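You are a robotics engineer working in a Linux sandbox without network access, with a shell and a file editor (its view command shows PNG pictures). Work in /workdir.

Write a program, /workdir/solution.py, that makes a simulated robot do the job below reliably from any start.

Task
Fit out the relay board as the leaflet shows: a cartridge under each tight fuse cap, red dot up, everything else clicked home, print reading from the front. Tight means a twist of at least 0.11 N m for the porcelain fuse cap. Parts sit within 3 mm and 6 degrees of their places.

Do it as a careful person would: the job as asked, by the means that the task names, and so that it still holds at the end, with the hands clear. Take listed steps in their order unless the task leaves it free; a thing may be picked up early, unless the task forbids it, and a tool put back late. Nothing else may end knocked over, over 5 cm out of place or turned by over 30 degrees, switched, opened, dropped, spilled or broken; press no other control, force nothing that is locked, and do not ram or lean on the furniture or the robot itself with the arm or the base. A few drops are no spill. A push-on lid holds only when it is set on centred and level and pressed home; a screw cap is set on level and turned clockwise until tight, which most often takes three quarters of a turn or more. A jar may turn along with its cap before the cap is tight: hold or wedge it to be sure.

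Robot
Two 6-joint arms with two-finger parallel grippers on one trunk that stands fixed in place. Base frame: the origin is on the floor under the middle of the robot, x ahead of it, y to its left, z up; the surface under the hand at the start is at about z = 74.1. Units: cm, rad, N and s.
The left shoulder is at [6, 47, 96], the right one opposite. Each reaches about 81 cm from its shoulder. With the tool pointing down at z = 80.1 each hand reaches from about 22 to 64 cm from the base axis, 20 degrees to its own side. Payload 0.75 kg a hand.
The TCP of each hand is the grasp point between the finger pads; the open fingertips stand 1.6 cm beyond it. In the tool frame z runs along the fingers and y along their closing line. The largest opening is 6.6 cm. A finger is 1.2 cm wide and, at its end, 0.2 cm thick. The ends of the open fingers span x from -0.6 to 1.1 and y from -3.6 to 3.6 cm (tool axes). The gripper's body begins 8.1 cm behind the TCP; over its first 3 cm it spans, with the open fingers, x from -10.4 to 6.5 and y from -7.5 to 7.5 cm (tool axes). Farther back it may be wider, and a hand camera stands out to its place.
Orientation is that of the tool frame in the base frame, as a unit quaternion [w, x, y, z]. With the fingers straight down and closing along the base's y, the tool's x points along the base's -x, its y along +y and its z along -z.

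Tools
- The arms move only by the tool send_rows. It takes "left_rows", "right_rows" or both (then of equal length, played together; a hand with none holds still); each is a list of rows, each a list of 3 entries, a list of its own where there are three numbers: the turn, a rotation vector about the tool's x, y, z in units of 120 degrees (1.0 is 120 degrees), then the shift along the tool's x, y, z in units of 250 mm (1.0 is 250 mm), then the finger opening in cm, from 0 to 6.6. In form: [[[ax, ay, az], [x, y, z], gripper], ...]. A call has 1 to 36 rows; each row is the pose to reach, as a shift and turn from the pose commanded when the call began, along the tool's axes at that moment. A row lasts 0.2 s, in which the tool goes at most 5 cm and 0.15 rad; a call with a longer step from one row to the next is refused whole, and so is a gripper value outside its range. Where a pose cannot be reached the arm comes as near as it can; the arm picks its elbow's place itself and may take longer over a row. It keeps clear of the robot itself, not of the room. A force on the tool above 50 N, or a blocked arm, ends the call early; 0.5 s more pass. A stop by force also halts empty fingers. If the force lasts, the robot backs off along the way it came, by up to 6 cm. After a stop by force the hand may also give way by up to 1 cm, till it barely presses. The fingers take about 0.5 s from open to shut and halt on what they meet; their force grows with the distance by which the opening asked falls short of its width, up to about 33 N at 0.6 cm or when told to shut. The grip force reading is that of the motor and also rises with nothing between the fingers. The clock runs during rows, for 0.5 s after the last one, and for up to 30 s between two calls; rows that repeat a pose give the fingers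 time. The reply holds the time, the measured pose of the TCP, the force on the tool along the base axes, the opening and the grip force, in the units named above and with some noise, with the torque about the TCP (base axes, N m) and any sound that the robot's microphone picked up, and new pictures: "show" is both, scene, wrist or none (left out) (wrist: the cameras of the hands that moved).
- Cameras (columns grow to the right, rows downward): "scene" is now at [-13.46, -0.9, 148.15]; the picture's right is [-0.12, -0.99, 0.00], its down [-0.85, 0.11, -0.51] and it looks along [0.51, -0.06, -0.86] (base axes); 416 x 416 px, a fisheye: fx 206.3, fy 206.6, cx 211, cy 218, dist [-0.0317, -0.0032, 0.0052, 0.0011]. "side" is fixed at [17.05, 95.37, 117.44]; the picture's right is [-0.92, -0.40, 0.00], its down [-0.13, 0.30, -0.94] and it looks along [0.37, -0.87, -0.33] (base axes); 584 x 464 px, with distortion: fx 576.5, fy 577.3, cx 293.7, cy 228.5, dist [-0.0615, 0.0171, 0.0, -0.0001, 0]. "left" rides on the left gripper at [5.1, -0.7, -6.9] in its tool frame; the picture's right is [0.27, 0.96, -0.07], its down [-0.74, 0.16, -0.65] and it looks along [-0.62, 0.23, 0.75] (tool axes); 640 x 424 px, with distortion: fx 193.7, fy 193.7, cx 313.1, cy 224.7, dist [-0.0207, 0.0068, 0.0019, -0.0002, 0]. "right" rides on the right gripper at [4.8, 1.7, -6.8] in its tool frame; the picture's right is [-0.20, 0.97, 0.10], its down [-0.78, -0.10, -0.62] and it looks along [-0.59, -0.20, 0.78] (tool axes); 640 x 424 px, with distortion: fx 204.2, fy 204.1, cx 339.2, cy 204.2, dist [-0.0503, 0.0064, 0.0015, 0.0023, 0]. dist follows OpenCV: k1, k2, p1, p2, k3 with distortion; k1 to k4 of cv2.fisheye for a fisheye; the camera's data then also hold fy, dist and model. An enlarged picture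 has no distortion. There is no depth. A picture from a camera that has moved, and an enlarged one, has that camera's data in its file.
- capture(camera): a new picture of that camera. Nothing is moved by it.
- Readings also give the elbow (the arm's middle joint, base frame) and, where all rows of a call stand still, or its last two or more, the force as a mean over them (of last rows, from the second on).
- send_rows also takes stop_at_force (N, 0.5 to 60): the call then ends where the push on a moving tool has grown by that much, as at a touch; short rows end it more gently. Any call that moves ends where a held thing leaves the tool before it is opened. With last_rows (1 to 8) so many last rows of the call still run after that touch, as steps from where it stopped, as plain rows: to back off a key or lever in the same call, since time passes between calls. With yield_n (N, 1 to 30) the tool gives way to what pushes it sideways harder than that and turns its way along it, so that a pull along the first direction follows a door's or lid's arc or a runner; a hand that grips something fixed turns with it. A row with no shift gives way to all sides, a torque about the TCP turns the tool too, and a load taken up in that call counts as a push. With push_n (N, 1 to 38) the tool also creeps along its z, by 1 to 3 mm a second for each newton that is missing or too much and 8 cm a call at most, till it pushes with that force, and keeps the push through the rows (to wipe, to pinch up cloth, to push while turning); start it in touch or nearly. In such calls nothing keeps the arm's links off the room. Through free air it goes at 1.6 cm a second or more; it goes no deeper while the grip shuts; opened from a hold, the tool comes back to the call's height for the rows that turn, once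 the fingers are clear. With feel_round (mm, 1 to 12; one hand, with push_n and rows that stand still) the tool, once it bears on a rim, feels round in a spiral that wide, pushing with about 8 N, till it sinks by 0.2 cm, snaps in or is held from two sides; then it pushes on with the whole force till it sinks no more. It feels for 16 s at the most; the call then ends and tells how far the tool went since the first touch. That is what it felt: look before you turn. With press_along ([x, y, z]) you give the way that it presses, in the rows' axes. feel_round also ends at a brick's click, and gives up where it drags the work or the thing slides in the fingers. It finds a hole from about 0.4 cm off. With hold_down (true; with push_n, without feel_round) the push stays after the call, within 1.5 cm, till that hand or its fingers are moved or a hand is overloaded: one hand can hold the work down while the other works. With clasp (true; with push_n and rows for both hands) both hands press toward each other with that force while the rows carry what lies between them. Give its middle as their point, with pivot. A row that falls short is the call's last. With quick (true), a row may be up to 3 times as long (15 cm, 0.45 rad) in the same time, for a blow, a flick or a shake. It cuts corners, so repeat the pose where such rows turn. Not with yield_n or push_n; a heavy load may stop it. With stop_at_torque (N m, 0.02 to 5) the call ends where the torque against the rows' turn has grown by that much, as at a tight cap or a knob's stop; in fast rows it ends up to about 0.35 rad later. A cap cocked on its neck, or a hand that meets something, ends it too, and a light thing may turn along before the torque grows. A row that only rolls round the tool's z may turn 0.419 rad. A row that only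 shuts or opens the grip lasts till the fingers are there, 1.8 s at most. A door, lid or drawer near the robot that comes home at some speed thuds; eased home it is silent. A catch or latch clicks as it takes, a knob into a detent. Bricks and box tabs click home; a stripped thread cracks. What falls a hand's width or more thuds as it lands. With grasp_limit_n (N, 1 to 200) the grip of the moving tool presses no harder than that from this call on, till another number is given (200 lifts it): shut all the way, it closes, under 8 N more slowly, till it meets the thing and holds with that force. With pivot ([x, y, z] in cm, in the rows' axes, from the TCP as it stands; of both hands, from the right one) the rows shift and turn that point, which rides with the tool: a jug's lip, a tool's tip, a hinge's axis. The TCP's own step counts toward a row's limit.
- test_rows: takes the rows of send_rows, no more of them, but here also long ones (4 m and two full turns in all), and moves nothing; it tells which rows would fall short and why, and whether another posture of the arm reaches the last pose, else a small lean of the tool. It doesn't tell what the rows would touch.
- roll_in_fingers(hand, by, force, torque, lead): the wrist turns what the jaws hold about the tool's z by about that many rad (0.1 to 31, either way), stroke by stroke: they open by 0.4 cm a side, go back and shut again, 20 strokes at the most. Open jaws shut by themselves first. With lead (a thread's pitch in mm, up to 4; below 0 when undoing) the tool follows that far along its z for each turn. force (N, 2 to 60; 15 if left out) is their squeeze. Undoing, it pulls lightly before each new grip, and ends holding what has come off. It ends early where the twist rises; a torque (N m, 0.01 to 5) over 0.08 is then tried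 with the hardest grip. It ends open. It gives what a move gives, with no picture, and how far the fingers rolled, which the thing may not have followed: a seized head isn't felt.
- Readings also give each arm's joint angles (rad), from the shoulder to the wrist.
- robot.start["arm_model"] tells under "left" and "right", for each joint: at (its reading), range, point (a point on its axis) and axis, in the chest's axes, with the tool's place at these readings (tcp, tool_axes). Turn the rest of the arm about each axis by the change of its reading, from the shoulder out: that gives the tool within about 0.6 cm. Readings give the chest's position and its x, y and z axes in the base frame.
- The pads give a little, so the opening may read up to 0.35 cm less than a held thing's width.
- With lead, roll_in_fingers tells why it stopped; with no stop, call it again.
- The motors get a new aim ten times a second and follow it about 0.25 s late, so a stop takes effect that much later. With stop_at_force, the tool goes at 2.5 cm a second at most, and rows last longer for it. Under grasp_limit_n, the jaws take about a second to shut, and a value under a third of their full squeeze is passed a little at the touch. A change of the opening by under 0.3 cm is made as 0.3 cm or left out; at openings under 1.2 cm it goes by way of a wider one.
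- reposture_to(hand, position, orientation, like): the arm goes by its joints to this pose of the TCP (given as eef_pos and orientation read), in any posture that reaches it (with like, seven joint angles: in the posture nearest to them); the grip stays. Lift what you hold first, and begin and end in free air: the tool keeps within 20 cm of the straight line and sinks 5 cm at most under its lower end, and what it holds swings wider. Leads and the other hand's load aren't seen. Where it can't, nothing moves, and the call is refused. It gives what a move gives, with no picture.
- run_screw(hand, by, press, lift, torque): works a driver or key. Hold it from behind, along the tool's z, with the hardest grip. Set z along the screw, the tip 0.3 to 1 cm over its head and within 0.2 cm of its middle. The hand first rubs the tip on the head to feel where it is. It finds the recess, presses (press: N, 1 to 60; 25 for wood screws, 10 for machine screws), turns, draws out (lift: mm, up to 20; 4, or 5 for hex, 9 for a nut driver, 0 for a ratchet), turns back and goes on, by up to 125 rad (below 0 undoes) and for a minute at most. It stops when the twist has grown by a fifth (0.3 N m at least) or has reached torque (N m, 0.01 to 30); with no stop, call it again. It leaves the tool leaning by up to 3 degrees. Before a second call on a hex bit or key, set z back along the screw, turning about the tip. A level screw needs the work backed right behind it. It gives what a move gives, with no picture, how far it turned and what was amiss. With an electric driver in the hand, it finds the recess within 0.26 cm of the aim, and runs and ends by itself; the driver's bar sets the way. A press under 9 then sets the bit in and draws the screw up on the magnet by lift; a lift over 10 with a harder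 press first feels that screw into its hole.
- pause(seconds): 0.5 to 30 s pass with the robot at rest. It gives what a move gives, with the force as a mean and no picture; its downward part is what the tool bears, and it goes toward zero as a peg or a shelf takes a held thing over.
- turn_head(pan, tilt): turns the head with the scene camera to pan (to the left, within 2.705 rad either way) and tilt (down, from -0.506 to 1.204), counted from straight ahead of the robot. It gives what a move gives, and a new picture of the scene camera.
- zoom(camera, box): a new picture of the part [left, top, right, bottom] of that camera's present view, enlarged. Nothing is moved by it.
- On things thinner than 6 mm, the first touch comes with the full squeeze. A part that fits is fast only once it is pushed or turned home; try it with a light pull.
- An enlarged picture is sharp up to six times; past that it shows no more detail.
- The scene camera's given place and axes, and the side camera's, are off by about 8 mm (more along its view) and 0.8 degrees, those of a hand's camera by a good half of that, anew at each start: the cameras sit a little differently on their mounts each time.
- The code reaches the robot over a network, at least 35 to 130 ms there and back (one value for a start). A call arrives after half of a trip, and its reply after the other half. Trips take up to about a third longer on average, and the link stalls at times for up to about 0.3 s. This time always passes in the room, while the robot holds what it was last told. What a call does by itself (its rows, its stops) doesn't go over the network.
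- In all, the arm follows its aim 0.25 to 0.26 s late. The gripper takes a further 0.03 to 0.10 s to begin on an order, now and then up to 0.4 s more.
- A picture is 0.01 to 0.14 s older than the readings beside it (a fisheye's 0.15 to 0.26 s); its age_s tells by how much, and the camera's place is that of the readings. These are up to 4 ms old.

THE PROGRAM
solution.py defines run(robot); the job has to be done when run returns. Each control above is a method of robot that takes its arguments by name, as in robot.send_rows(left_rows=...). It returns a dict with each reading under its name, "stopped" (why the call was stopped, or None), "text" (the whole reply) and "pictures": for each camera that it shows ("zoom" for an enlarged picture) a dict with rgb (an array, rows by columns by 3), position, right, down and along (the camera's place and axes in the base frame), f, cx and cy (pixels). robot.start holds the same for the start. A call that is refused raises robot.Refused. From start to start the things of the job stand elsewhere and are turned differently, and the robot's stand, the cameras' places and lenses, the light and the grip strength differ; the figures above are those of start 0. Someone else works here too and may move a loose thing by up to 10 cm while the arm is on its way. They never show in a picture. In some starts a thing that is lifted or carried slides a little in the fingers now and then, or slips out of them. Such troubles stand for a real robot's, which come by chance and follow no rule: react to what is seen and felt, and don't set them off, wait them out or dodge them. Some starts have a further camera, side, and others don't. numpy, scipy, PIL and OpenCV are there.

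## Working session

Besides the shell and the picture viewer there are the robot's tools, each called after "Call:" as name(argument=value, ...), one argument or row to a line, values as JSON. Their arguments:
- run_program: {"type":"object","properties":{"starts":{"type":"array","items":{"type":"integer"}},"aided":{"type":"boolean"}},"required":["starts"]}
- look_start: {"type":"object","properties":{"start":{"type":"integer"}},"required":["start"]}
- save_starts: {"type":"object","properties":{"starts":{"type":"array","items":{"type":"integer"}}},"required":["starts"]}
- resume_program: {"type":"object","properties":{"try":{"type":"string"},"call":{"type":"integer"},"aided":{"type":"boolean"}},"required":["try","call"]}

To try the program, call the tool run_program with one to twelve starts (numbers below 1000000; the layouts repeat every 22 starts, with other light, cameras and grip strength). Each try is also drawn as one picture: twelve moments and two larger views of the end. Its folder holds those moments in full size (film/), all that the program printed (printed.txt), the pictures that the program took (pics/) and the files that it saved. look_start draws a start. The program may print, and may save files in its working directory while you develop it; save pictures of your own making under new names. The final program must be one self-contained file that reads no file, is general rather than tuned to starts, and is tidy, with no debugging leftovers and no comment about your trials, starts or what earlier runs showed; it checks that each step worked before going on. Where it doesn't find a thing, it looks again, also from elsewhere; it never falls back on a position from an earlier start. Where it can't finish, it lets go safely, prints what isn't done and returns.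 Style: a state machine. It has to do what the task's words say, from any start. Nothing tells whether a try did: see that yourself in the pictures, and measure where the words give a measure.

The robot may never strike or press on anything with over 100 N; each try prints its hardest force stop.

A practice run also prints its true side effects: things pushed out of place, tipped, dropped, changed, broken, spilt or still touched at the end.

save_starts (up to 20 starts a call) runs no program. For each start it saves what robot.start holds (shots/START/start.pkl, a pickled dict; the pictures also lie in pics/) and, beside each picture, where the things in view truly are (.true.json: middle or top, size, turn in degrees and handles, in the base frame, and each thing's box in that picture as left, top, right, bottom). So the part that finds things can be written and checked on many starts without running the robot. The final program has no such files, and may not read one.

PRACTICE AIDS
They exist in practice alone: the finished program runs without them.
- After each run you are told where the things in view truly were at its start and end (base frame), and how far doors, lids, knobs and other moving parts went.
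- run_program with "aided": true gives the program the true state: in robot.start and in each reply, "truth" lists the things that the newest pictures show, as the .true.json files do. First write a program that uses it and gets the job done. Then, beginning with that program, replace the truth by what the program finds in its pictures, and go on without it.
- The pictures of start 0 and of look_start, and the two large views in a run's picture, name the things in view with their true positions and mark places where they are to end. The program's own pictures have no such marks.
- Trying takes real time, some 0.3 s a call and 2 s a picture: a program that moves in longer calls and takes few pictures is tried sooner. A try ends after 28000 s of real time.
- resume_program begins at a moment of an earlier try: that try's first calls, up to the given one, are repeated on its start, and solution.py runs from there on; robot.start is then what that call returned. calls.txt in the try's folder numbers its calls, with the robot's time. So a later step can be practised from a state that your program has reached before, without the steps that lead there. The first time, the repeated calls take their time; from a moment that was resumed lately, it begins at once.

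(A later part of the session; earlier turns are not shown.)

Call:
run_program(
  starts=[81,82,83,84,85,86,87,88,89,90,91,92],
)

```text
start 81: the program ran to its end; ended at 2007 s after 1215 calls; force stops 0; side effects: none; picture: runs/048_start81/film.png
truly, at the start (base frame, cm): fuse cartridge middle [52.9, 31.8, 76.6], turned -87.0 degrees; fuse cartridge middle [53.7, 36.6, 76.6], turned -92.0 degrees; fuse cartridge middle [64.4, 39.5, 76.6], turned -129.0 degrees; porcelain fuse cap middle [65.8, 33.7, 76.2], turned -89.0 degrees; porcelain fuse cap middle [59.4, 35.5, 76.2], turned -33.0 degrees; porcelain fuse cap middle [57.1, 50.7, 76.2], turned 10.0 degrees; blue plug-in relay middle [35.0, 27.4, 76.2], turned -65.0 degrees; orange plug-in relay middle [39.1, 32.1, 76.2], turned -94.0 degrees; orange plug-in relay middle [44.2, -14.0, 76.2], turned 131.0 degrees; blue plug-in relay middle [44.1, 32.7, 76.2], turned -114.0 degrees; plug-in timer middle [31.4, 20.0, 77.4], turned 64.0 degrees; plug-in timer middle [31.6, -14.7, 77.4], turned -115.0 degrees; auxiliary contact block middle [51.1, -13.6, 76.0], turned -65.0 degrees; green terminal block middle [45.3, 46.2, 75.7], turned 88.0 degrees; orange terminal block middle [25.9, 38.0, 75.7], turned 109.0 degrees; duct cover middle [59.3, -18.7, 74.8], turned -96.0 degrees
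truly, at the end (base frame, cm): fuse cartridge middle [58.3, 12.2, 78.6], turned -124.0 degrees; fuse cartridge middle [57.6, 17.9, 78.6], turned -116.0 degrees; fuse cartridge middle [57.0, 23.6, 78.6], turned 150.0 degrees; porcelain fuse cap middle [57.0, 23.6, 79.6], turned -55.0 degrees; porcelain fuse cap middle [58.3, 12.2, 79.6], turned -30.0 degrees; porcelain fuse cap middle [57.7, 17.9, 79.6], turned 40.0 degrees; blue plug-in relay middle [48.9, 22.8, 78.3], turned -84.0 degrees; orange plug-in relay middle [49.5, 17.6, 78.3], turned -84.0 degrees; orange plug-in relay middle [50.1, 12.5, 78.3], turned -84.0 degrees; blue plug-in relay middle [50.6, 7.3, 78.3], turned -84.0 degrees; plug-in timer middle [59.7, -0.7, 79.6], turned -83.0 degrees; plug-in timer middle [51.6, -1.6, 79.6], turned -84.0 degrees; auxiliary contact block middle [59.0, 6.0, 83.1], turned -83.0 degrees; green terminal block middle [39.9, 16.9, 77.2], turned -84.0 degrees; orange terminal block middle [41.4, 2.6, 77.2], turned -83.0 degrees; duct cover middle [43.7, 16.8, 77.8], turned -84.0 degrees
Setback: stopped in row 2 (left hand): the held thing left the tool; the commanded pose is now the measured one
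Setback: stopped in row 7 (left hand): the held thing left the tool; the commanded pose is now the measured one
Setback: stopped in row 6 (left hand): the held thing left the tool; the commanded pose is now the measured one
The relay board is fitted out.

start 82: the program ran to its end; ended at 1635 s after 998 calls; force stops 0; side effects: none; picture: runs/048_start82/film.png
truly, at the start (base frame, cm): fuse cartridge middle [49.3, 23.3, 77.2], turned -118.0 degrees; fuse cartridge middle [49.2, 32.0, 77.2], turned -98.0 degrees; fuse cartridge middle [54.1, 36.0, 77.2], turned -99.0 degrees; porcelain fuse cap middle [59.9, 20.9, 76.7], turned -50.0 degrees; porcelain fuse cap middle [61.8, 29.7, 76.7], turned -70.0 degrees; porcelain fuse cap middle [69.1, 37.3, 76.7], turned -28.0 degrees; blue plug-in relay middle [36.0, 25.4, 76.7], turned 85.0 degrees; orange plug-in relay middle [29.4, -13.8, 76.7], turned -91.0 degrees; orange plug-in relay middle [45.9, 26.6, 76.7], turned -98.0 degrees; blue plug-in relay middle [39.1, 18.4, 76.7], turned -62.0 degrees; plug-in timer middle [33.5, 12.8, 78.0], turned 73.0 degrees; plug-in timer middle [38.4, -31.1, 78.0], turned -70.0 degrees; auxiliary contact block middle [39.3, -18.3, 76.5], turned -55.0 degrees; green terminal block middle [37.9, 33.7, 76.2], turned 62.0 degrees; orange terminal block middle [30.6, 35.2, 76.2], turned 86.0 degrees; duct cover middle [49.8, -23.9, 75.4], turned -61.0 degrees
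truly, at the end (base frame, cm): fuse cartridge middle [58.5, 8.7, 79.0], turned 142.0 degrees; fuse cartridge middle [58.3, 3.1, 79.0], turned -159.0 degrees; fuse cartridge middle [58.7, 14.3, 79.0], turned -131.0 degrees; porcelain fuse cap middle [58.3, 3.1, 80.0], turned 110.0 degrees; porcelain fuse cap middle [58.5, 8.7, 80.0], turned 11.0 degrees; porcelain fuse cap middle [58.7, 14.2, 80.0], turned 94.0 degrees; blue plug-in relay middle [50.8, 14.5, 78.8], turned -92.0 degrees; orange plug-in relay middle [50.5, 4.5, 78.8], turned -92.0 degrees; orange plug-in relay middle [50.6, 9.5, 78.8], turned -92.0 degrees; blue plug-in relay middle [50.3, -0.5, 78.8], turned -92.0 degrees; plug-in timer middle [50.1, -9.2, 80.0], turned -92.0 degrees; plug-in timer middle [58.0, -9.4, 80.0], turned -91.0 degrees; auxiliary contact block middle [58.2, -2.9, 83.4], turned -91.0 degrees; green terminal block middle [41.3, 10.1, 77.7], turned -92.0 degrees; orange terminal block middle [40.8, -3.8, 77.7], turned -92.0 degrees; duct cover middle [45.0, 9.6, 78.3], turned -92.0 degrees
The relay board is fitted out.

start 83: the program ran to its end; ended at 1862 s after 1034 calls; force stops 0; side effects: none; picture: runs/048_start83/film.png
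truly, at the start (base frame, cm): fuse cartridge middle [48.1, 23.5, 75.8], turned -101.0 degrees; fuse cartridge middle [52.8, 24.6, 75.8], turned -79.0 degrees; fuse cartridge middle [48.5, 30.4, 75.8], turned -56.0 degrees; porcelain fuse cap middle [61.8, 26.8, 75.3], turned -84.0 degrees; porcelain fuse cap middle [61.3, 34.8, 75.3], turned -49.0 degrees; porcelain fuse cap middle [60.6, 41.4, 75.3], turned 6.0 degrees; blue plug-in relay middle [37.2, 21.7, 75.3], turned 76.0 degrees; orange plug-in relay middle [32.1, 16.8, 75.3], turned -83.0 degrees; orange plug-in relay middle [35.8, 36.9, 75.3], turned 178.0 degrees; blue plug-in relay middle [43.2, 29.5, 75.3], turned 120.0 degrees; plug-in timer middle [35.3, -11.3, 76.6], turned -81.0 degrees; plug-in timer middle [41.3, -17.2, 76.6], turned -109.0 degrees; auxiliary contact block middle [51.1, -16.0, 75.1], turned -94.0 degrees; green terminal block middle [42.0, 38.6, 74.8], turned -75.0 degrees; orange terminal block middle [47.1, 35.2, 74.8], turned -3.0 degrees; duct cover middle [59.2, -24.7, 73.9], turned -69.0 degrees
truly, at the end (base frame, cm): fuse cartridge middle [58.5, 6.1, 77.7], turned -162.0 degrees; fuse cartridge middle [58.7, 17.8, 77.7], turned -123.0 degrees; fuse cartridge middle [58.7, 11.9, 77.7], turned -114.0 degrees; porcelain fuse cap middle [58.6, 6.1, 78.7], turned 151.0 degrees; porcelain fuse cap middle [58.6, 11.9, 78.7], turned -171.0 degrees; porcelain fuse cap middle [58.7, 17.8, 78.7], turned -84.0 degrees; blue plug-in relay middle [50.2, 2.2, 77.5], turned -91.0 degrees; orange plug-in relay middle [50.4, 12.7, 77.5], turned -92.0 degrees; orange plug-in relay middle [50.3, 7.4, 77.5], turned -91.0 degrees; blue plug-in relay middle [50.5, 17.9, 77.5], turned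 -91.0 degrees; plug-in timer middle [50.1, -6.9, 78.7], turned -91.0 degrees; plug-in timer middle [58.3, -7.1, 78.7], turned -91.0 degrees; auxiliary contact block middle [58.5, -0.2, 82.3], turned -91.0 degrees; green terminal block middle [40.5, 13.2, 76.4], turned -91.0 degrees; orange terminal block middle [40.3, -1.4, 76.4], turned -91.0 degrees; duct cover middle [44.4, 12.6, 76.9], turned 89.0 degrees
Setback: stopped in row 6 (right hand): the held thing left the tool; the commanded pose is now the measured one
Setback: stopped in row 6 (right hand): the held thing left the tool; the commanded pose is now the measured one
The relay board is fitted out.

start 84: the program ran to its end; ended at 1488 s after 924 calls; force stops 0; side effects: none; picture: runs/048_start84/film.png
truly, at the start (base frame, cm): fuse cartridge middle [58.8, 28.4, 76.9], turned -91.0 degrees; fuse cartridge middle [64.8, 35.5, 76.9], turned -88.0 degrees; fuse cartridge middle [60.1, 41.3, 76.9], turned -78.0 degrees; porcelain fuse cap middle [63.8, 25.6, 76.4], turned -97.0 degrees; porcelain fuse cap middle [72.3, 33.9, 76.4], turned -9.0 degrees; porcelain fuse cap middle [65.1, 43.7, 76.4], turned 14.0 degrees; blue plug-in relay middle [43.7, 35.7, 76.4], turned -34.0 degrees; orange plug-in relay middle [42.7, 31.0, 76.4], turned -84.0 degrees; orange plug-in relay middle [48.7, 27.1, 76.4], turned -76.0 degrees; blue plug-in relay middle [48.4, 34.7, 76.4], turned -64.0 degrees; plug-in timer middle [41.8, -16.3, 77.8], turned -101.0 degrees; plug-in timer middle [40.9, -25.5, 77.8], turned -84.0 degrees; auxiliary contact block middle [51.0, -19.0, 76.1], turned -117.0 degrees; green terminal block middle [38.0, 25.7, 75.8], turned 7.0 degrees; orange terminal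 block middle [36.4, 30.4, 75.8], turned 78.0 degrees; duct cover middle [58.3, -25.8, 74.8], turned -103.0 degrees
truly, at the end (base frame, cm): fuse cartridge middle [61.4, 6.0, 79.0], turned -153.0 degrees; fuse cartridge middle [61.5, 12.4, 79.0], turned -134.0 degrees; fuse cartridge middle [61.6, 18.9, 79.0], turned -109.0 degrees; porcelain fuse cap middle [61.4, 6.0, 80.1], turned -11.0 degrees; porcelain fuse cap middle [61.6, 18.9, 80.1], turned 38.0 degrees; porcelain fuse cap middle [61.5, 12.4, 80.1], turned 11.0 degrees; blue plug-in relay middle [52.2, 1.6, 78.8], turned -91.0 degrees; orange plug-in relay middle [52.3, 7.5, 78.8], turned -91.0 degrees; orange plug-in relay middle [52.3, 13.3, 78.8], turned -91.0 degrees; blue plug-in relay middle [52.5, 19.1, 78.8], turned -91.0 degrees; plug-in timer middle [61.2, -8.6, 80.2], turned -91.0 degrees; plug-in timer middle [52.0, -8.4, 80.2], turned -91.0 degrees; auxiliary contact block middle [61.3, -1.0, 84.1], turned -92.0 degrees; green terminal block middle [41.5, 13.8, 77.5], turned -91.0 degrees; orange terminal block middle [41.2, -2.3, 77.5], turned -91.0 degrees; duct cover middle [45.8, 13.2, 78.2], turned -91.0 degrees
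The relay board is fitted out.

start 85: the program ran to its end; ended at 2057 s after 1342 calls; force stops 5, the hardest at 56 N; side effects: none; picture: runs/048_start85/film.png
truly, at the start (base frame, cm): fuse cartridge middle [57.4, 34.5, 76.1], turned -106.0 degrees; fuse cartridge middle [50.4, 40.7, 76.1], turned -81.0 degrees; fuse cartridge middle [45.8, 40.0, 76.1], turned -73.0 degrees; porcelain fuse cap middle [62.0, 32.9, 75.7], turned -70.0 degrees; porcelain fuse cap middle [61.5, 39.6, 75.7], turned -32.0 degrees; porcelain fuse cap middle [58.5, 50.1, 75.7], turned 7.0 degrees; blue plug-in relay middle [32.4, 31.1, 75.7], turned -47.0 degrees; orange plug-in relay middle [40.4, 37.9, 75.7], turned -82.0 degrees; orange plug-in relay middle [48.1, 33.0, 75.7], turned -85.0 degrees; blue plug-in relay middle [35.1, 35.3, 75.7], turned -97.0 degrees; plug-in timer middle [37.4, -13.9, 77.0], turned -93.0 degrees; plug-in timer middle [40.2, -26.2, 77.0], turned -104.0 degrees; auxiliary contact block middle [50.6, -11.8, 75.4], turned -59.0 degrees; green terminal block middle [37.3, 46.7, 75.1], turned -65.0 degrees; orange terminal block middle [53.2, 44.0, 75.1], turned -81.0 degrees; duct cover middle [58.7, -15.9, 74.2], turned -70.0 degrees
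truly, at the end (base frame, cm): fuse cartridge middle [60.4, 13.7, 78.2], turned -161.0 degrees; fuse cartridge middle [59.7, 19.9, 78.2], turned -102.0 degrees; fuse cartridge middle [59.0, 26.1, 78.3], turned -101.0 degrees; porcelain fuse cap middle [59.7, 19.9, 79.3], turned 58.0 degrees; porcelain fuse cap middle [58.9, 26.1, 79.3], turned 53.0 degrees; porcelain fuse cap middle [60.4, 13.7, 79.3], turned 154.0 degrees; blue plug-in relay middle [50.2, 25.1, 78.0], turned -83.0 degrees; orange plug-in relay middle [50.8, 19.5, 78.0], turned -83.0 degrees; orange plug-in relay middle [51.5, 13.9, 78.0], turned -83.0 degrees; blue plug-in relay middle [52.2, 8.3, 78.0], turned -83.0 degrees; plug-in timer middle [53.3, -1.3, 79.3], turned -83.0 degrees; plug-in timer middle [62.1, -0.3, 79.3], turned -82.0 degrees; auxiliary contact block middle [61.2, 7.0, 83.1], turned -82.0 degrees; green terminal block middle [40.3, 18.6, 76.8], turned -83.0 degrees; orange terminal block middle [42.2, 3.1, 76.8], turned -83.0 degrees; duct cover middle [44.5, 18.6, 77.4], turned -83.0 degrees
Setback: stopped in row 4 (left hand): the force on the tool passed its limit at 50 N (the readings are from after the stop); the commanded pose is now the measured one
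Setback: stopped in row 5 (left hand): the force on the tool passed its limit at 50 N (the readings are from after the stop); the commanded pose is now the measured one
Setback: stopped in row 4 (left hand): the force on the tool passed its limit at 56 N (the readings are from after the stop); the commanded pose is now the measured one
Setback: the arm fell short
Setback: stopped in row 6 (right hand): the force on the tool passed its limit at 54 N (the readings are from after the stop); the commanded pose is now the measured one
Setback: the hand does not get to its place
Setback: stopped in row 4 (right hand): the force on the tool passed its limit at 50 N (the readings are from after the stop); the commanded pose is now the measured one
Setback: the hand does not get to its place
The relay board is fitted out.

start 86: the program ran to its end; ended at 1582 s after 976 calls; force stops 0; side effects: none; picture: runs/048_start86/film.png
truly, at the start (base frame, cm): fuse cartridge middle [56.9, 18.7, 75.7], turned -79.0 degrees; fuse cartridge middle [55.6, 28.4, 75.7], turned -107.0 degrees; fuse cartridge middle [58.9, 36.6, 75.7], turned -81.0 degrees; porcelain fuse cap middle [61.3, 21.6, 75.2], turned -85.0 degrees; porcelain fuse cap middle [68.0, 25.7, 75.2], turned -46.0 degrees; porcelain fuse cap middle [73.2, 32.4, 75.2], turned -52.0 degrees; blue plug-in relay middle [33.9, 15.8, 75.2], turned -80.0 degrees; orange plug-in relay middle [39.7, 23.1, 75.2], turned -124.0 degrees; orange plug-in relay middle [51.2, 19.5, 75.2], turned -78.0 degrees; blue plug-in relay middle [45.6, 29.2, 75.2], turned -93.0 degrees; plug-in timer middle [27.6, -16.8, 76.6], turned -122.0 degrees; plug-in timer middle [37.1, -29.2, 76.6], turned -76.0 degrees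; auxiliary contact block middle [47.5, -22.4, 74.9], turned -143.0 degrees; green terminal block middle [45.3, 36.3, 74.6], turned -84.0 degrees; orange terminal block middle [48.1, 23.5, 74.6], turned -72.0 degrees; duct cover middle [56.5, -31.2, 73.7], turned -100.0 degrees
truly, at the end (base frame, cm): fuse cartridge middle [60.1, 6.5, 77.8], turned -68.0 degrees; fuse cartridge middle [59.7, 0.2, 77.8], turned -53.0 degrees; fuse cartridge middle [60.5, 12.8, 77.8], turned -159.0 degrees; porcelain fuse cap middle [59.6, 0.2, 78.9], turned 83.0 degrees; porcelain fuse cap middle [60.1, 6.5, 78.9], turned 107.0 degrees; porcelain fuse cap middle [60.5, 12.8, 78.9], turned 82.0 degrees; blue plug-in relay middle [50.4, -3.6, 77.5], turned -94.0 degrees; orange plug-in relay middle [50.8, 2.2, 77.5], turned -94.0 degrees; orange plug-in relay middle [51.2, 7.8, 77.5], turned -94.0 degrees; blue plug-in relay middle [51.6, 13.5, 77.5], turned -94.0 degrees; plug-in timer middle [49.7, -13.3, 78.9], turned -94.0 degrees; plug-in timer middle [58.6, -13.9, 78.9], turned -94.0 degrees; auxiliary contact block middle [59.2, -6.6, 82.7], turned -94.0 degrees; green terminal block middle [40.6, 9.0, 76.3], turned -94.0 degrees; orange terminal block middle [39.5, -6.8, 76.3], turned -95.0 degrees; duct cover middle [44.8, 8.1, 77.0], turned -94.0 degrees
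Setback: stopped in row 5 (right hand): the held thing left the tool; the commanded pose is now the measured one
The relay board is fitted out.

start 87: the program ran to its end; ended at 2066 s after 1081 calls; force stops 0; side effects: none; picture: runs/048_start87/film.png
truly, at the start (base frame, cm): fuse cartridge middle [41.7, 35.1, 76.5], turned -115.0 degrees; fuse cartridge middle [54.0, 32.1, 76.5], turned -118.0 degrees; fuse cartridge middle [55.0, 41.0, 76.5], turned -85.0 degrees; porcelain fuse cap middle [61.7, 30.6, 76.0], turned -54.0 degrees; porcelain fuse cap middle [61.1, 35.6, 76.0], turned -44.0 degrees; porcelain fuse cap middle [59.0, 44.4, 76.0], turned 1.0 degrees; blue plug-in relay middle [31.5, 17.5, 76.0], turned -43.0 degrees; orange plug-in relay middle [33.5, 38.1, 76.0], turned -127.0 degrees; orange plug-in relay middle [33.7, 25.7, 76.0], turned -81.0 degrees; blue plug-in relay middle [48.9, 30.1, 76.0], turned -120.0 degrees; plug-in timer middle [33.4, -2.2, 77.3], turned -32.0 degrees; plug-in timer middle [30.7, -19.5, 77.3], turned -96.0 degrees; auxiliary contact block middle [49.9, -15.1, 75.8], turned -95.0 degrees; green terminal block middle [26.5, 35.1, 75.5], turned -63.0 degrees; orange terminal block middle [48.6, 37.0, 75.5], turned -87.0 degrees; duct cover middle [58.1, -16.0, 74.6], turned -76.0 degrees
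truly, at the end (base frame, cm): fuse cartridge middle [58.3, 12.0, 78.4], turned 174.0 degrees; fuse cartridge middle [57.3, 23.7, 78.4], turned -144.0 degrees; fuse cartridge middle [57.8, 17.9, 78.4], turned -125.0 degrees; porcelain fuse cap middle [57.3, 23.7, 79.5], turned 169.0 degrees; porcelain fuse cap middle [57.8, 17.9, 79.5], turned 179.0 degrees; porcelain fuse cap middle [58.3, 12.0, 79.5], turned 104.0 degrees; blue plug-in relay middle [49.0, 23.0, 78.2], turned -85.0 degrees; orange plug-in relay middle [49.9, 12.5, 78.2], turned -85.0 degrees; orange plug-in relay middle [49.4, 17.8, 78.2], turned -85.0 degrees; blue plug-in relay middle [50.4, 7.2, 78.2], turned -85.0 degrees; plug-in timer middle [51.1, -2.0, 79.5], turned -85.0 degrees; plug-in timer middle [59.4, -1.2, 79.5], turned -85.0 degrees; auxiliary contact block middle [58.9, 5.6, 83.1], turned -85.0 degrees; green terminal block middle [39.5, 17.3, 77.1], turned -85.0 degrees; orange terminal block middle [40.8, 2.6, 77.1], turned -85.0 degrees; duct cover middle [43.5, 17.1, 77.7], turned 95.0 degrees
Setback: stopped in row 12 (right hand): the held thing left the tool; the commanded pose is now the measured one
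Setback: stopped in row 13 (right hand): the held thing left the tool; the commanded pose is now the measured one
Setback: stopped in row 6 (right hand): the held thing left the tool; the commanded pose is now the measured one
The relay board is fitted out.

start 88: the program ran to its end; ended at 1587 s after 895 calls; force stops 0; side effects: none; picture: runs/048_start88/film.png
truly, at the start (base frame, cm): fuse cartridge middle [49.7, 31.5, 76.6], turned -73.0 degrees; fuse cartridge middle [53.9, 37.4, 76.6], turned -49.0 degrees; fuse cartridge middle [61.7, 40.8, 76.6], turned -74.0 degrees; porcelain fuse cap middle [63.2, 28.1, 76.1], turned -111.0 degrees; porcelain fuse cap middle [62.6, 36.0, 76.1], turned -44.0 degrees; porcelain fuse cap middle [71.0, 44.4, 76.1], turned 8.0 degrees; blue plug-in relay middle [34.2, 33.4, 76.1], turned 161.0 degrees; orange plug-in relay middle [34.6, 24.7, 76.1], turned 131.0 degrees; orange plug-in relay middle [48.6, 26.8, 76.1], turned -108.0 degrees; blue plug-in relay middle [35.0, 40.8, 76.1], turned 3.0 degrees; plug-in timer middle [37.0, -12.6, 77.4], turned -120.0 degrees; plug-in timer middle [42.8, -22.4, 77.4], turned -146.0 degrees; auxiliary contact block middle [46.6, -14.9, 75.9], turned -91.0 degrees; green terminal block middle [39.7, 36.3, 75.6], turned 134.0 degrees; orange terminal block middle [42.5, 25.3, 75.6], turned 172.0 degrees; duct cover middle [57.5, -16.5, 74.7], turned -71.0 degrees
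truly, at the end (base frame, cm): fuse cartridge middle [60.2, 14.3, 78.6], turned -119.0 degrees; fuse cartridge middle [60.1, 20.3, 78.6], turned -82.0 degrees; fuse cartridge middle [60.3, 8.2, 78.6], turned -28.0 degrees; porcelain fuse cap middle [60.2, 14.3, 79.7], turned 90.0 degrees; porcelain fuse cap middle [60.2, 20.3, 79.7], turned 118.0 degrees; porcelain fuse cap middle [60.3, 8.2, 79.7], turned -171.0 degrees; blue plug-in relay middle [51.6, 20.2, 78.4], turned -89.0 degrees; orange plug-in relay middle [51.7, 14.8, 78.4], turned -89.0 degrees; orange plug-in relay middle [51.7, 9.4, 78.4], turned -89.0 degrees; blue plug-in relay middle [51.8, 3.9, 78.4], turned -89.0 degrees; plug-in timer middle [51.9, -5.5, 79.7], turned -89.0 degrees; plug-in timer middle [60.4, -5.4, 79.7], turned -89.0 degrees; auxiliary contact block middle [60.4, 1.7, 83.4], turned -88.0 degrees; green terminal block middle [41.5, 15.0, 77.2], turned -89.0 degrees; orange terminal block middle [41.7, -0.1, 77.2], turned -89.0 degrees; duct cover middle [45.5, 14.6, 77.8], turned -89.0 degrees
The relay board is fitted out.

start 89: the program ran to its end; ended at 1528 s after 868 calls; force stops 0; side effects: none; picture: runs/048_start89/film.png
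truly, at the start (base frame, cm): fuse cartridge middle [51.2, 30.6, 76.7], turned -87.0 degrees; fuse cartridge middle [45.7, 36.9, 76.7], turned -74.0 degrees; fuse cartridge middle [50.3, 47.7, 76.7], turned -82.0 degrees; porcelain fuse cap middle [58.5, 31.5, 76.2], turned -91.0 degrees; porcelain fuse cap middle [57.4, 37.5, 76.2], turned -33.0 degrees; porcelain fuse cap middle [65.0, 42.3, 76.2], turned -27.0 degrees; blue plug-in relay middle [36.7, -8.5, 76.2], turned 115.0 degrees; orange plug-in relay middle [30.7, 23.9, 76.2], turned -56.0 degrees; orange plug-in relay middle [44.0, 32.6, 76.2], turned -59.0 degrees; blue plug-in relay middle [35.8, 27.2, 76.2], turned -73.0 degrees; plug-in timer middle [35.0, 32.9, 77.6], turned 82.0 degrees; plug-in timer middle [41.9, -21.2, 77.6], turned -73.0 degrees; auxiliary contact block middle [36.1, 45.6, 75.9], turned -56.0 degrees; green terminal block middle [38.9, 39.6, 75.6], turned -107.0 degrees; orange terminal block middle [48.9, -9.0, 75.6], turned -171.0 degrees; duct cover middle [54.6, -22.3, 74.7], turned -64.0 degrees
truly, at the end (base frame, cm): fuse cartridge middle [58.9, 11.3, 78.8], turned -172.0 degrees; fuse cartridge middle [58.3, 17.6, 78.8], turned -129.0 degrees; fuse cartridge middle [57.9, 23.9, 78.8], turned -151.0 degrees; porcelain fuse cap middle [58.9, 11.3, 79.9], turned 119.0 degrees; porcelain fuse cap middle [58.4, 17.6, 79.9], turned 67.0 degrees; porcelain fuse cap middle [57.8, 23.9, 79.9], turned 103.0 degrees; blue plug-in relay middle [50.2, 6.2, 78.6], turned -85.0 degrees; orange plug-in relay middle [49.8, 11.9, 78.5], turned -85.0 degrees; orange plug-in relay middle [49.4, 17.6, 78.5], turned -85.0 degrees; blue plug-in relay middle [48.9, 23.3, 78.5], turned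 -85.0 degrees; plug-in timer middle [51.1, -3.7, 79.9], turned -86.0 degrees; plug-in timer middle [60.1, -2.9, 79.9], turned -85.0 degrees; auxiliary contact block middle [59.5, 4.4, 83.8], turned -85.0 degrees; green terminal block middle [38.7, 17.0, 77.3], turned -85.0 degrees; orange terminal block middle [40.0, 1.2, 77.3], turned -85.0 degrees; duct cover middle [42.9, 16.9, 78.0], turned -85.0 degrees
The relay board is fitted out.

start 90: the program ran to its end; ended at 1485 s after 836 calls; force stops 0; side effects: none; picture: runs/048_start90/film.png
truly, at the start (base frame, cm): fuse cartridge middle [54.3, 31.1, 75.7], turned -74.0 degrees; fuse cartridge middle [44.4, 28.5, 75.7], turned -66.0 degrees; fuse cartridge middle [59.0, 42.9, 75.7], turned -86.0 degrees; porcelain fuse cap middle [62.5, 30.0, 75.3], turned -88.0 degrees; porcelain fuse cap middle [67.6, 38.2, 75.3], turned -62.0 degrees; porcelain fuse cap middle [63.5, 48.0, 75.3], turned 27.0 degrees; blue plug-in relay middle [36.3, 27.2, 75.3], turned -152.0 degrees; orange plug-in relay middle [48.2, 30.5, 75.3], turned 107.0 degrees; orange plug-in relay middle [29.6, 25.9, 75.3], turned -93.0 degrees; blue plug-in relay middle [34.1, 31.1, 75.3], turned 80.0 degrees; plug-in timer middle [34.4, -9.7, 76.5], turned -103.0 degrees; plug-in timer middle [36.6, -26.8, 76.5], turned -129.0 degrees; auxiliary contact block middle [41.5, -13.8, 75.0], turned -86.0 degrees; green terminal block middle [39.3, 40.3, 74.8], turned -78.0 degrees; orange terminal block middle [44.7, 41.4, 74.8], turned -88.0 degrees; duct cover middle [57.0, -21.5, 73.9], turned -80.0 degrees
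truly, at the end (base frame, cm): fuse cartridge middle [58.6, 10.6, 77.6], turned -131.0 degrees; fuse cartridge middle [58.4, 16.2, 77.6], turned -112.0 degrees; fuse cartridge middle [58.1, 21.8, 77.6], turned -114.0 degrees; porcelain fuse cap middle [58.6, 10.6, 78.6], turned -146.0 degrees; porcelain fuse cap middle [58.1, 21.8, 78.6], turned -108.0 degrees; porcelain fuse cap middle [58.3, 16.2, 78.6], turned -18.0 degrees; blue plug-in relay middle [50.1, 21.5, 77.3], turned -87.0 degrees; orange plug-in relay middle [50.3, 16.4, 77.4], turned -87.0 degrees; orange plug-in relay middle [50.6, 11.4, 77.3], turned -87.0 degrees; blue plug-in relay middle [50.9, 6.3, 77.3], turned -87.0 degrees; plug-in timer middle [51.3, -2.4, 78.6], turned -87.0 degrees; plug-in timer middle [59.2, -2.0, 78.6], turned -87.0 degrees; auxiliary contact block middle [58.9, 4.5, 82.0], turned -87.0 degrees; green terminal block middle [40.9, 16.3, 76.3], turned -87.0 degrees; orange terminal block middle [41.6, 2.2, 76.3], turned -87.0 degrees; duct cover middle [44.7, 16.0, 76.8], turned -87.0 degrees
The relay board is fitted out.

start 91: the program ran to its end; ended at 1476 s after 893 calls; force stops 0; side effects: none; picture: runs/048_start91/film.png
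truly, at the start (base frame, cm): fuse cartridge middle [49.3, 33.9, 75.9], turned -99.0 degrees; fuse cartridge middle [55.5, 28.7, 75.9], turned -87.0 degrees; fuse cartridge middle [58.9, 46.5, 75.9], turned -43.0 degrees; porcelain fuse cap middle [62.7, 31.0, 75.5], turned -82.0 degrees; porcelain fuse cap middle [71.3, 37.7, 75.5], turned -52.0 degrees; porcelain fuse cap middle [49.8, 49.2, 75.5], turned -1.0 degrees; blue plug-in relay middle [40.0, 24.3, 75.5], turned -76.0 degrees; orange plug-in relay middle [28.8, 34.5, 75.5], turned -86.0 degrees; orange plug-in relay middle [48.0, 27.9, 75.5], turned -78.0 degrees; blue plug-in relay middle [58.4, 40.2, 75.5], turned -66.0 degrees; plug-in timer middle [32.7, -15.7, 76.7], turned -61.0 degrees; plug-in timer middle [35.1, -22.0, 76.7], turned -100.0 degrees; auxiliary contact block middle [54.9, -16.5, 75.3], turned -78.0 degrees; green terminal block middle [29.6, 39.8, 75.0], turned -81.0 degrees; orange terminal block middle [39.4, 41.4, 75.0], turned -129.0 degrees; duct cover middle [63.4, -21.8, 74.1], turned -78.0 degrees
truly, at the end (base frame, cm): fuse cartridge middle [59.7, 15.9, 77.8], turned -167.0 degrees; fuse cartridge middle [60.1, 10.2, 77.8], turned -142.0 degrees; fuse cartridge middle [59.1, 21.6, 77.8], turned -72.0 degrees; porcelain fuse cap middle [59.7, 15.9, 78.8], turned 109.0 degrees; porcelain fuse cap middle [59.1, 21.6, 78.8], turned 163.0 degrees; porcelain fuse cap middle [60.2, 10.2, 78.8], turned 151.0 degrees; blue plug-in relay middle [52.5, 5.5, 77.6], turned -85.0 degrees; orange plug-in relay middle [52.0, 10.6, 77.6], turned -85.0 degrees; orange plug-in relay middle [51.5, 15.7, 77.6], turned -85.0 degrees; blue plug-in relay middle [51.1, 20.8, 77.6],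 turned -85.0 degrees; plug-in timer middle [53.4, -3.4, 78.8], turned -85.0 degrees; plug-in timer middle [61.4, -2.6, 78.9], turned -85.0 degrees; auxiliary contact block middle [60.8, 4.0, 82.3], turned -86.0 degrees; green terminal block middle [41.9, 15.2, 76.5], turned -85.0 degrees; orange terminal block middle [43.3, 0.9, 76.5], turned -84.0 degrees; duct cover middle [45.8, 15.0, 77.1], turned 95.0 degrees
The relay board is fitted out.

start 92: the program ran to its end; ended at 1615 s after 875 calls; force stops 0; side effects: none; picture: runs/048_start92/film.png
truly, at the start (base frame, cm): fuse cartridge middle [53.7, 26.7, 75.9], turned -97.0 degrees; fuse cartridge middle [56.5, 34.1, 75.9], turned -111.0 degrees; fuse cartridge middle [42.0, 44.5, 75.9], turned -112.0 degrees; porcelain fuse cap middle [60.0, 28.7, 75.4], turned -100.0 degrees; porcelain fuse cap middle [60.9, 35.7, 75.4], turned -68.0 degrees; porcelain fuse cap middle [61.3, 44.7, 75.4], turned -35.0 degrees; blue plug-in relay middle [37.1, 34.3, 75.4], turned -119.0 degrees; orange plug-in relay middle [31.3, 15.0, 75.4], turned -81.0 degrees; orange plug-in relay middle [40.2, 26.9, 75.4], turned -129.0 degrees; blue plug-in relay middle [45.1, 34.6, 75.4], turned -89.0 degrees; plug-in timer middle [42.8, -15.1, 76.8], turned -80.0 degrees; plug-in timer middle [47.5, -26.1, 76.8], turned -80.0 degrees; auxiliary contact block middle [50.4, -16.5, 75.2], turned -127.0 degrees; green terminal block middle [49.9, 28.3, 74.9], turned -105.0 degrees; orange terminal block middle [47.5, 43.1, 74.9], turned -85.0 degrees; duct cover middle [58.3, -23.9, 74.0], turned -81.0 degrees
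truly, at the end (base frame, cm): fuse cartridge middle [59.4, 20.8, 77.9], turned -140.0 degrees; fuse cartridge middle [59.6, 8.7, 77.9], turned -169.0 degrees; fuse cartridge middle [59.4, 14.8, 77.9], turned 160.0 degrees; porcelain fuse cap middle [59.5, 14.7, 79.0], turned -90.0 degrees; porcelain fuse cap middle [59.6, 8.7, 79.0], turned 0.0 degrees; porcelain fuse cap middle [59.4, 20.8, 79.0], turned -9.0 degrees; blue plug-in relay middle [50.7, 20.7, 77.7], turned -89.0 degrees; orange plug-in relay middle [51.0, 9.8, 77.7], turned -88.0 degrees; orange plug-in relay middle [50.8, 15.2, 77.7], turned -89.0 degrees; blue plug-in relay middle [51.0, 4.3, 77.7], turned -89.0 degrees; plug-in timer middle [59.8, -5.0, 79.0], turned -89.0 degrees; plug-in timer middle [51.2, -5.2, 79.0], turned -89.0 degrees; auxiliary contact block middle [59.7, 2.1, 82.7], turned -90.0 degrees; green terminal block middle [40.6, 15.4, 76.5], turned -89.0 degrees; orange terminal block middle [40.9, 0.2, 76.5], turned -88.0 degrees; duct cover middle [44.7, 15.0, 77.1], turned 91.0 degrees
The relay board is fitted out.
```

```bash
cd /workdir && cmp solution.py tmp/final_048.py && echo same && cat tmp/q2.py && ls runs | grep 048 && ls runs/048_start81 && python tmp/q2.py 048 && ls -la tmp/m.png
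```

```text
same
import cv2,glob,numpy as np,sys
ims=[]
for d in sorted(glob.glob('runs/%s_start*'%sys.argv[1]),key=lambda d:int(d.split('start')[1])):
    f=sorted(glob.glob(d+'/film/*.png'))[-1]
    i=cv2.imread(f)
    c=cv2.resize(i[160:272,245:405],None,fx=2.9,fy=2.9,interpolation=cv2.INTER_CUBIC)
    cv2.putText(c,d.split('_')[-1],(2,14),0,.55,(0,0,255),2);ims.append(c)
while len(ims)%3: ims.append(ims[0]*0)
cv2.imwrite('tmp/m.png',np.vstack([np.hstack(ims[k:k+3]) for k in range(0,len(ims),3)]))
048_start81
048_start82
048_start83
048_start84
048_start85
048_start86
048_start87
048_start88
048_start89
048_start90
048_start91
048_start92
calls.txt
film
film.png
pics
printed.txt
solution.py
-rw-r--r-- 1 agent agent 1726962 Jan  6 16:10 tmp/m.png
```

View /workdir/tmp/m.png

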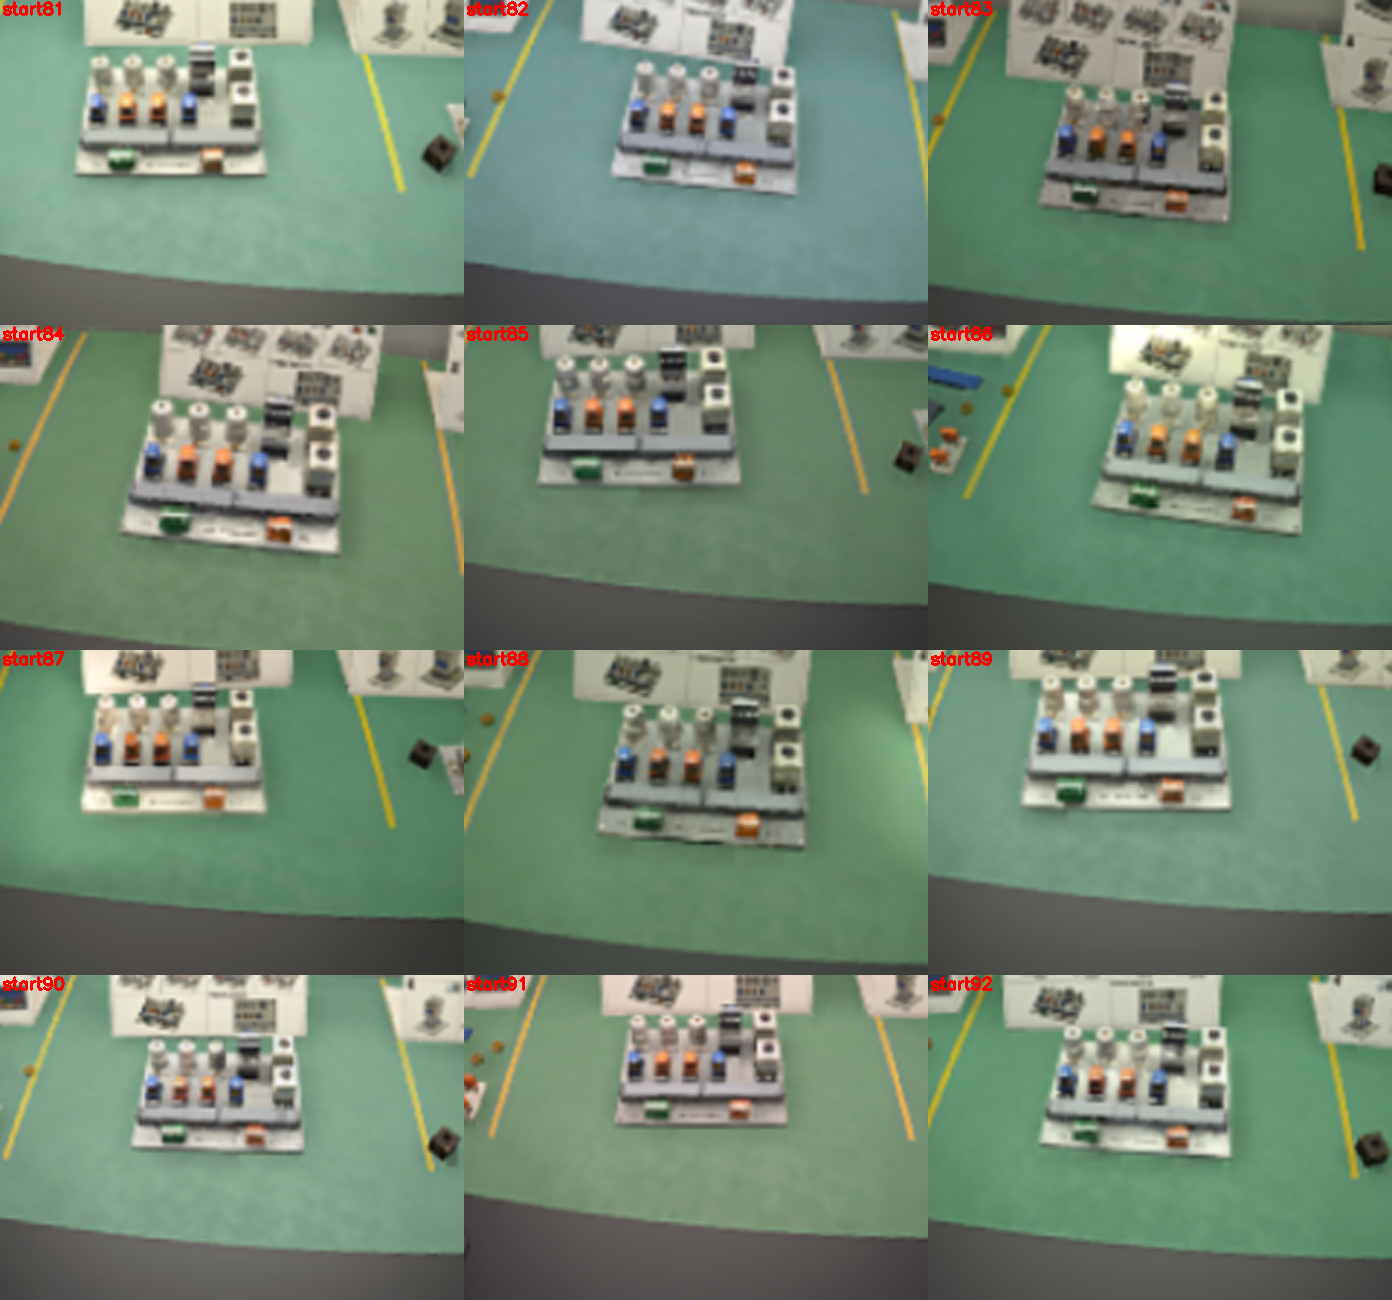

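```bash
cd /workdir && for d in runs/048_start*; do echo "== $d"; cat $d/printed.txt | cut -c1-200; cmp $d/solution.py solution.py; done
```

```text
== runs/048_start81
Setback: stopped in row 2 (left hand): the held thing left the tool; the commanded pose is now the measured one
Setback: stopped in row 7 (left hand): the held thing left the tool; the commanded pose is now the measured one
Setback: stopped in row 6 (left hand): the held thing left the tool; the commanded pose is now the measured one
The relay board is fitted out.
== runs/048_start82
The relay board is fitted out.
== runs/048_start83
Setback: stopped in row 6 (right hand): the held thing left the tool; the commanded pose is now the measured one
Setback: stopped in row 6 (right hand): the held thing left the tool; the commanded pose is now the measured one
The relay board is fitted out.
== runs/048_start84
The relay board is fitted out.
== runs/048_start85
Setback: stopped in row 4 (left hand): the force on the tool passed its limit at 50 N (the readings are from after the stop); the commanded pose is now the measured one
Setback: stopped in row 5 (left hand): the force on the tool passed its limit at 50 N (the readings are from after the stop); the commanded pose is now the measured one
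Setback: stopped in row 4 (left hand): the force on the tool passed its limit at 56 N (the readings are from after the stop); the commanded pose is now the measured one
Setback: the arm fell short
Setback: stopped in row 6 (right hand): the force on the tool passed its limit at 54 N (the readings are from after the stop); the commanded pose is now the measured one
Setback: the hand does not get to its place
Setback: stopped in row 4 (right hand): the force on the tool passed its limit at 50 N (the readings are from after the stop); the commanded pose is now the measured one
Setback: the hand does not get to its place
The relay board is fitted out.
== runs/048_start86
Setback: stopped in row 5 (right hand): the held thing left the tool; the commanded pose is now the measured one
The relay board is fitted out.
== runs/048_start87
Setback: stopped in row 12 (right hand): the held thing left the tool; the commanded pose is now the measured one
Setback: stopped in row 13 (right hand): the held thing left the tool; the commanded pose is now the measured one
Setback: stopped in row 6 (right hand): the held thing left the tool; the commanded pose is now the measured one
The relay board is fitted out.
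== runs/048_start88
The relay board is fitted out.
== runs/048_start89
The relay board is fitted out.
== runs/048_start90
The relay board is fitted out.
== runs/048_start91
The relay board is fitted out.
== runs/048_start92
The relay board is fitted out.
```

```bash
cd /workdir && wc -l runs/048_start85/calls.txt && head -5 runs/048_start85/calls.txt | cut -c1-400 && grep -n -i "passed its limit\|fell short\|blocked" runs/048_start85/calls.txt | cut -c1-600; ls runs/048_start85/pics | wc -l; ls runs/048_start85/film
```

```text
1342 runs/048_start85/calls.txt
1 0.8 s reposture_to
2 2.0 s send_rows
3 5.3 s send_rows
4 6.1 s reposture_to
5 7.6 s send_rows
520
00_0s.png
01_48s.png
02_122s.png
03_204s.png
04_321s.png
05_501s.png
06_693s.png
07_953s.png
08_1195s.png
09_1470s.png
10_1718s.png
11_2057s.png
```

View /workdir/runs/048_start85/film.png

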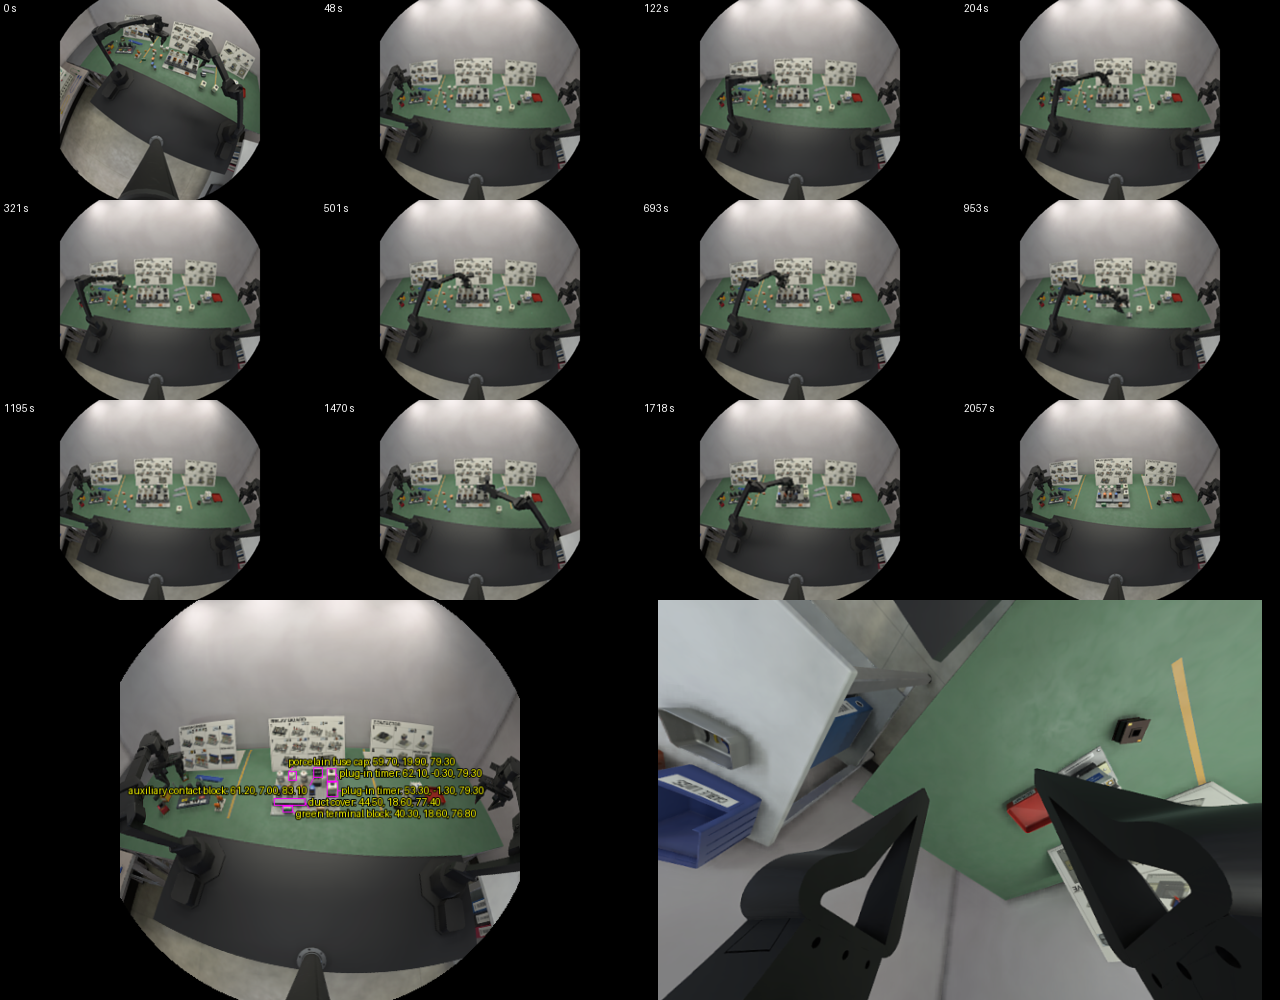

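```bash
cd /workdir && awk '{$1="";$2="";$3="";print}' runs/048_start85/calls.txt | cut -c1-80 | sort | uniq -c | sort -rn | head -20; grep -n -i "stop" runs/048_start85/calls.txt | head -40; ls runs/048_start85/pics | head -20; cat dev/build.py; ls dev
```

```text
   1078    send_rows
    255    zoom
      8    reposture_to
      1    turn_head
000_left.json
000_left.png
000_right.json
000_right.png
000_scene.json
000_scene.png
000_side.json
000_side.png
009_scene.json
009_scene.png
010_zoom.json
010_zoom.png
013_zoom.json
013_zoom.png
015_zoom.json
015_zoom.png
017_zoom.json
017_zoom.png
020_zoom.json
020_zoom.png
"""build.py [extra files...] [RUN:CALL] : sources (+ dev layers, + saved job state for resume_program) -> solution.py"""
import sys;sys.path.insert(0,'/workdir/dev')
from lib import *
def probe(s):
    for new,at in [('self.fits = kept[1], slid[1]','part.place, share = slid if'),('self.board_share = share','return place @ inv(bench.board) if share'),('self.twists = np.round(idle, 2), np.round(twists, 2), turned / DEG, top','self.is_fast = max(twists)'),('self.verdict = error * np.repeat([10, 57], 3), share, self.is_fast','if self.is_fast and share > 0.35')] if 'dev/dbg.py' in sys.argv else ():
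        assert s.count(at)==1,at;s=s.replace(at,new+'\n        '+at)
    return s
def text(f):
    if ':' not in f: return open(f).read()
    r,n=f.split(':');st=pickle.load(open(f'/workdir/runs/{r}/states.pkl','rb'));return 'RESUME=%r\n'%((int(n),pickle.dumps((st[int(n)],st.get(-1)))),)
open('/workdir/solution.py','w').write(probe(plain(source()))+''.join('\n\n'+text(f) for f in sys.argv[1:]))
compile(open('/workdir/solution.py').read(),'solution.py','exec')
aim.py
aim2.py
base0.py
build.py
bundle.py
calonly.py
cases.py
collect.py
dbg.py
drop.py
ed.py
lg.sh
lib.py
only.py
stop.py
sum.py
t2.py
timers.py
tl.py
util.py
```

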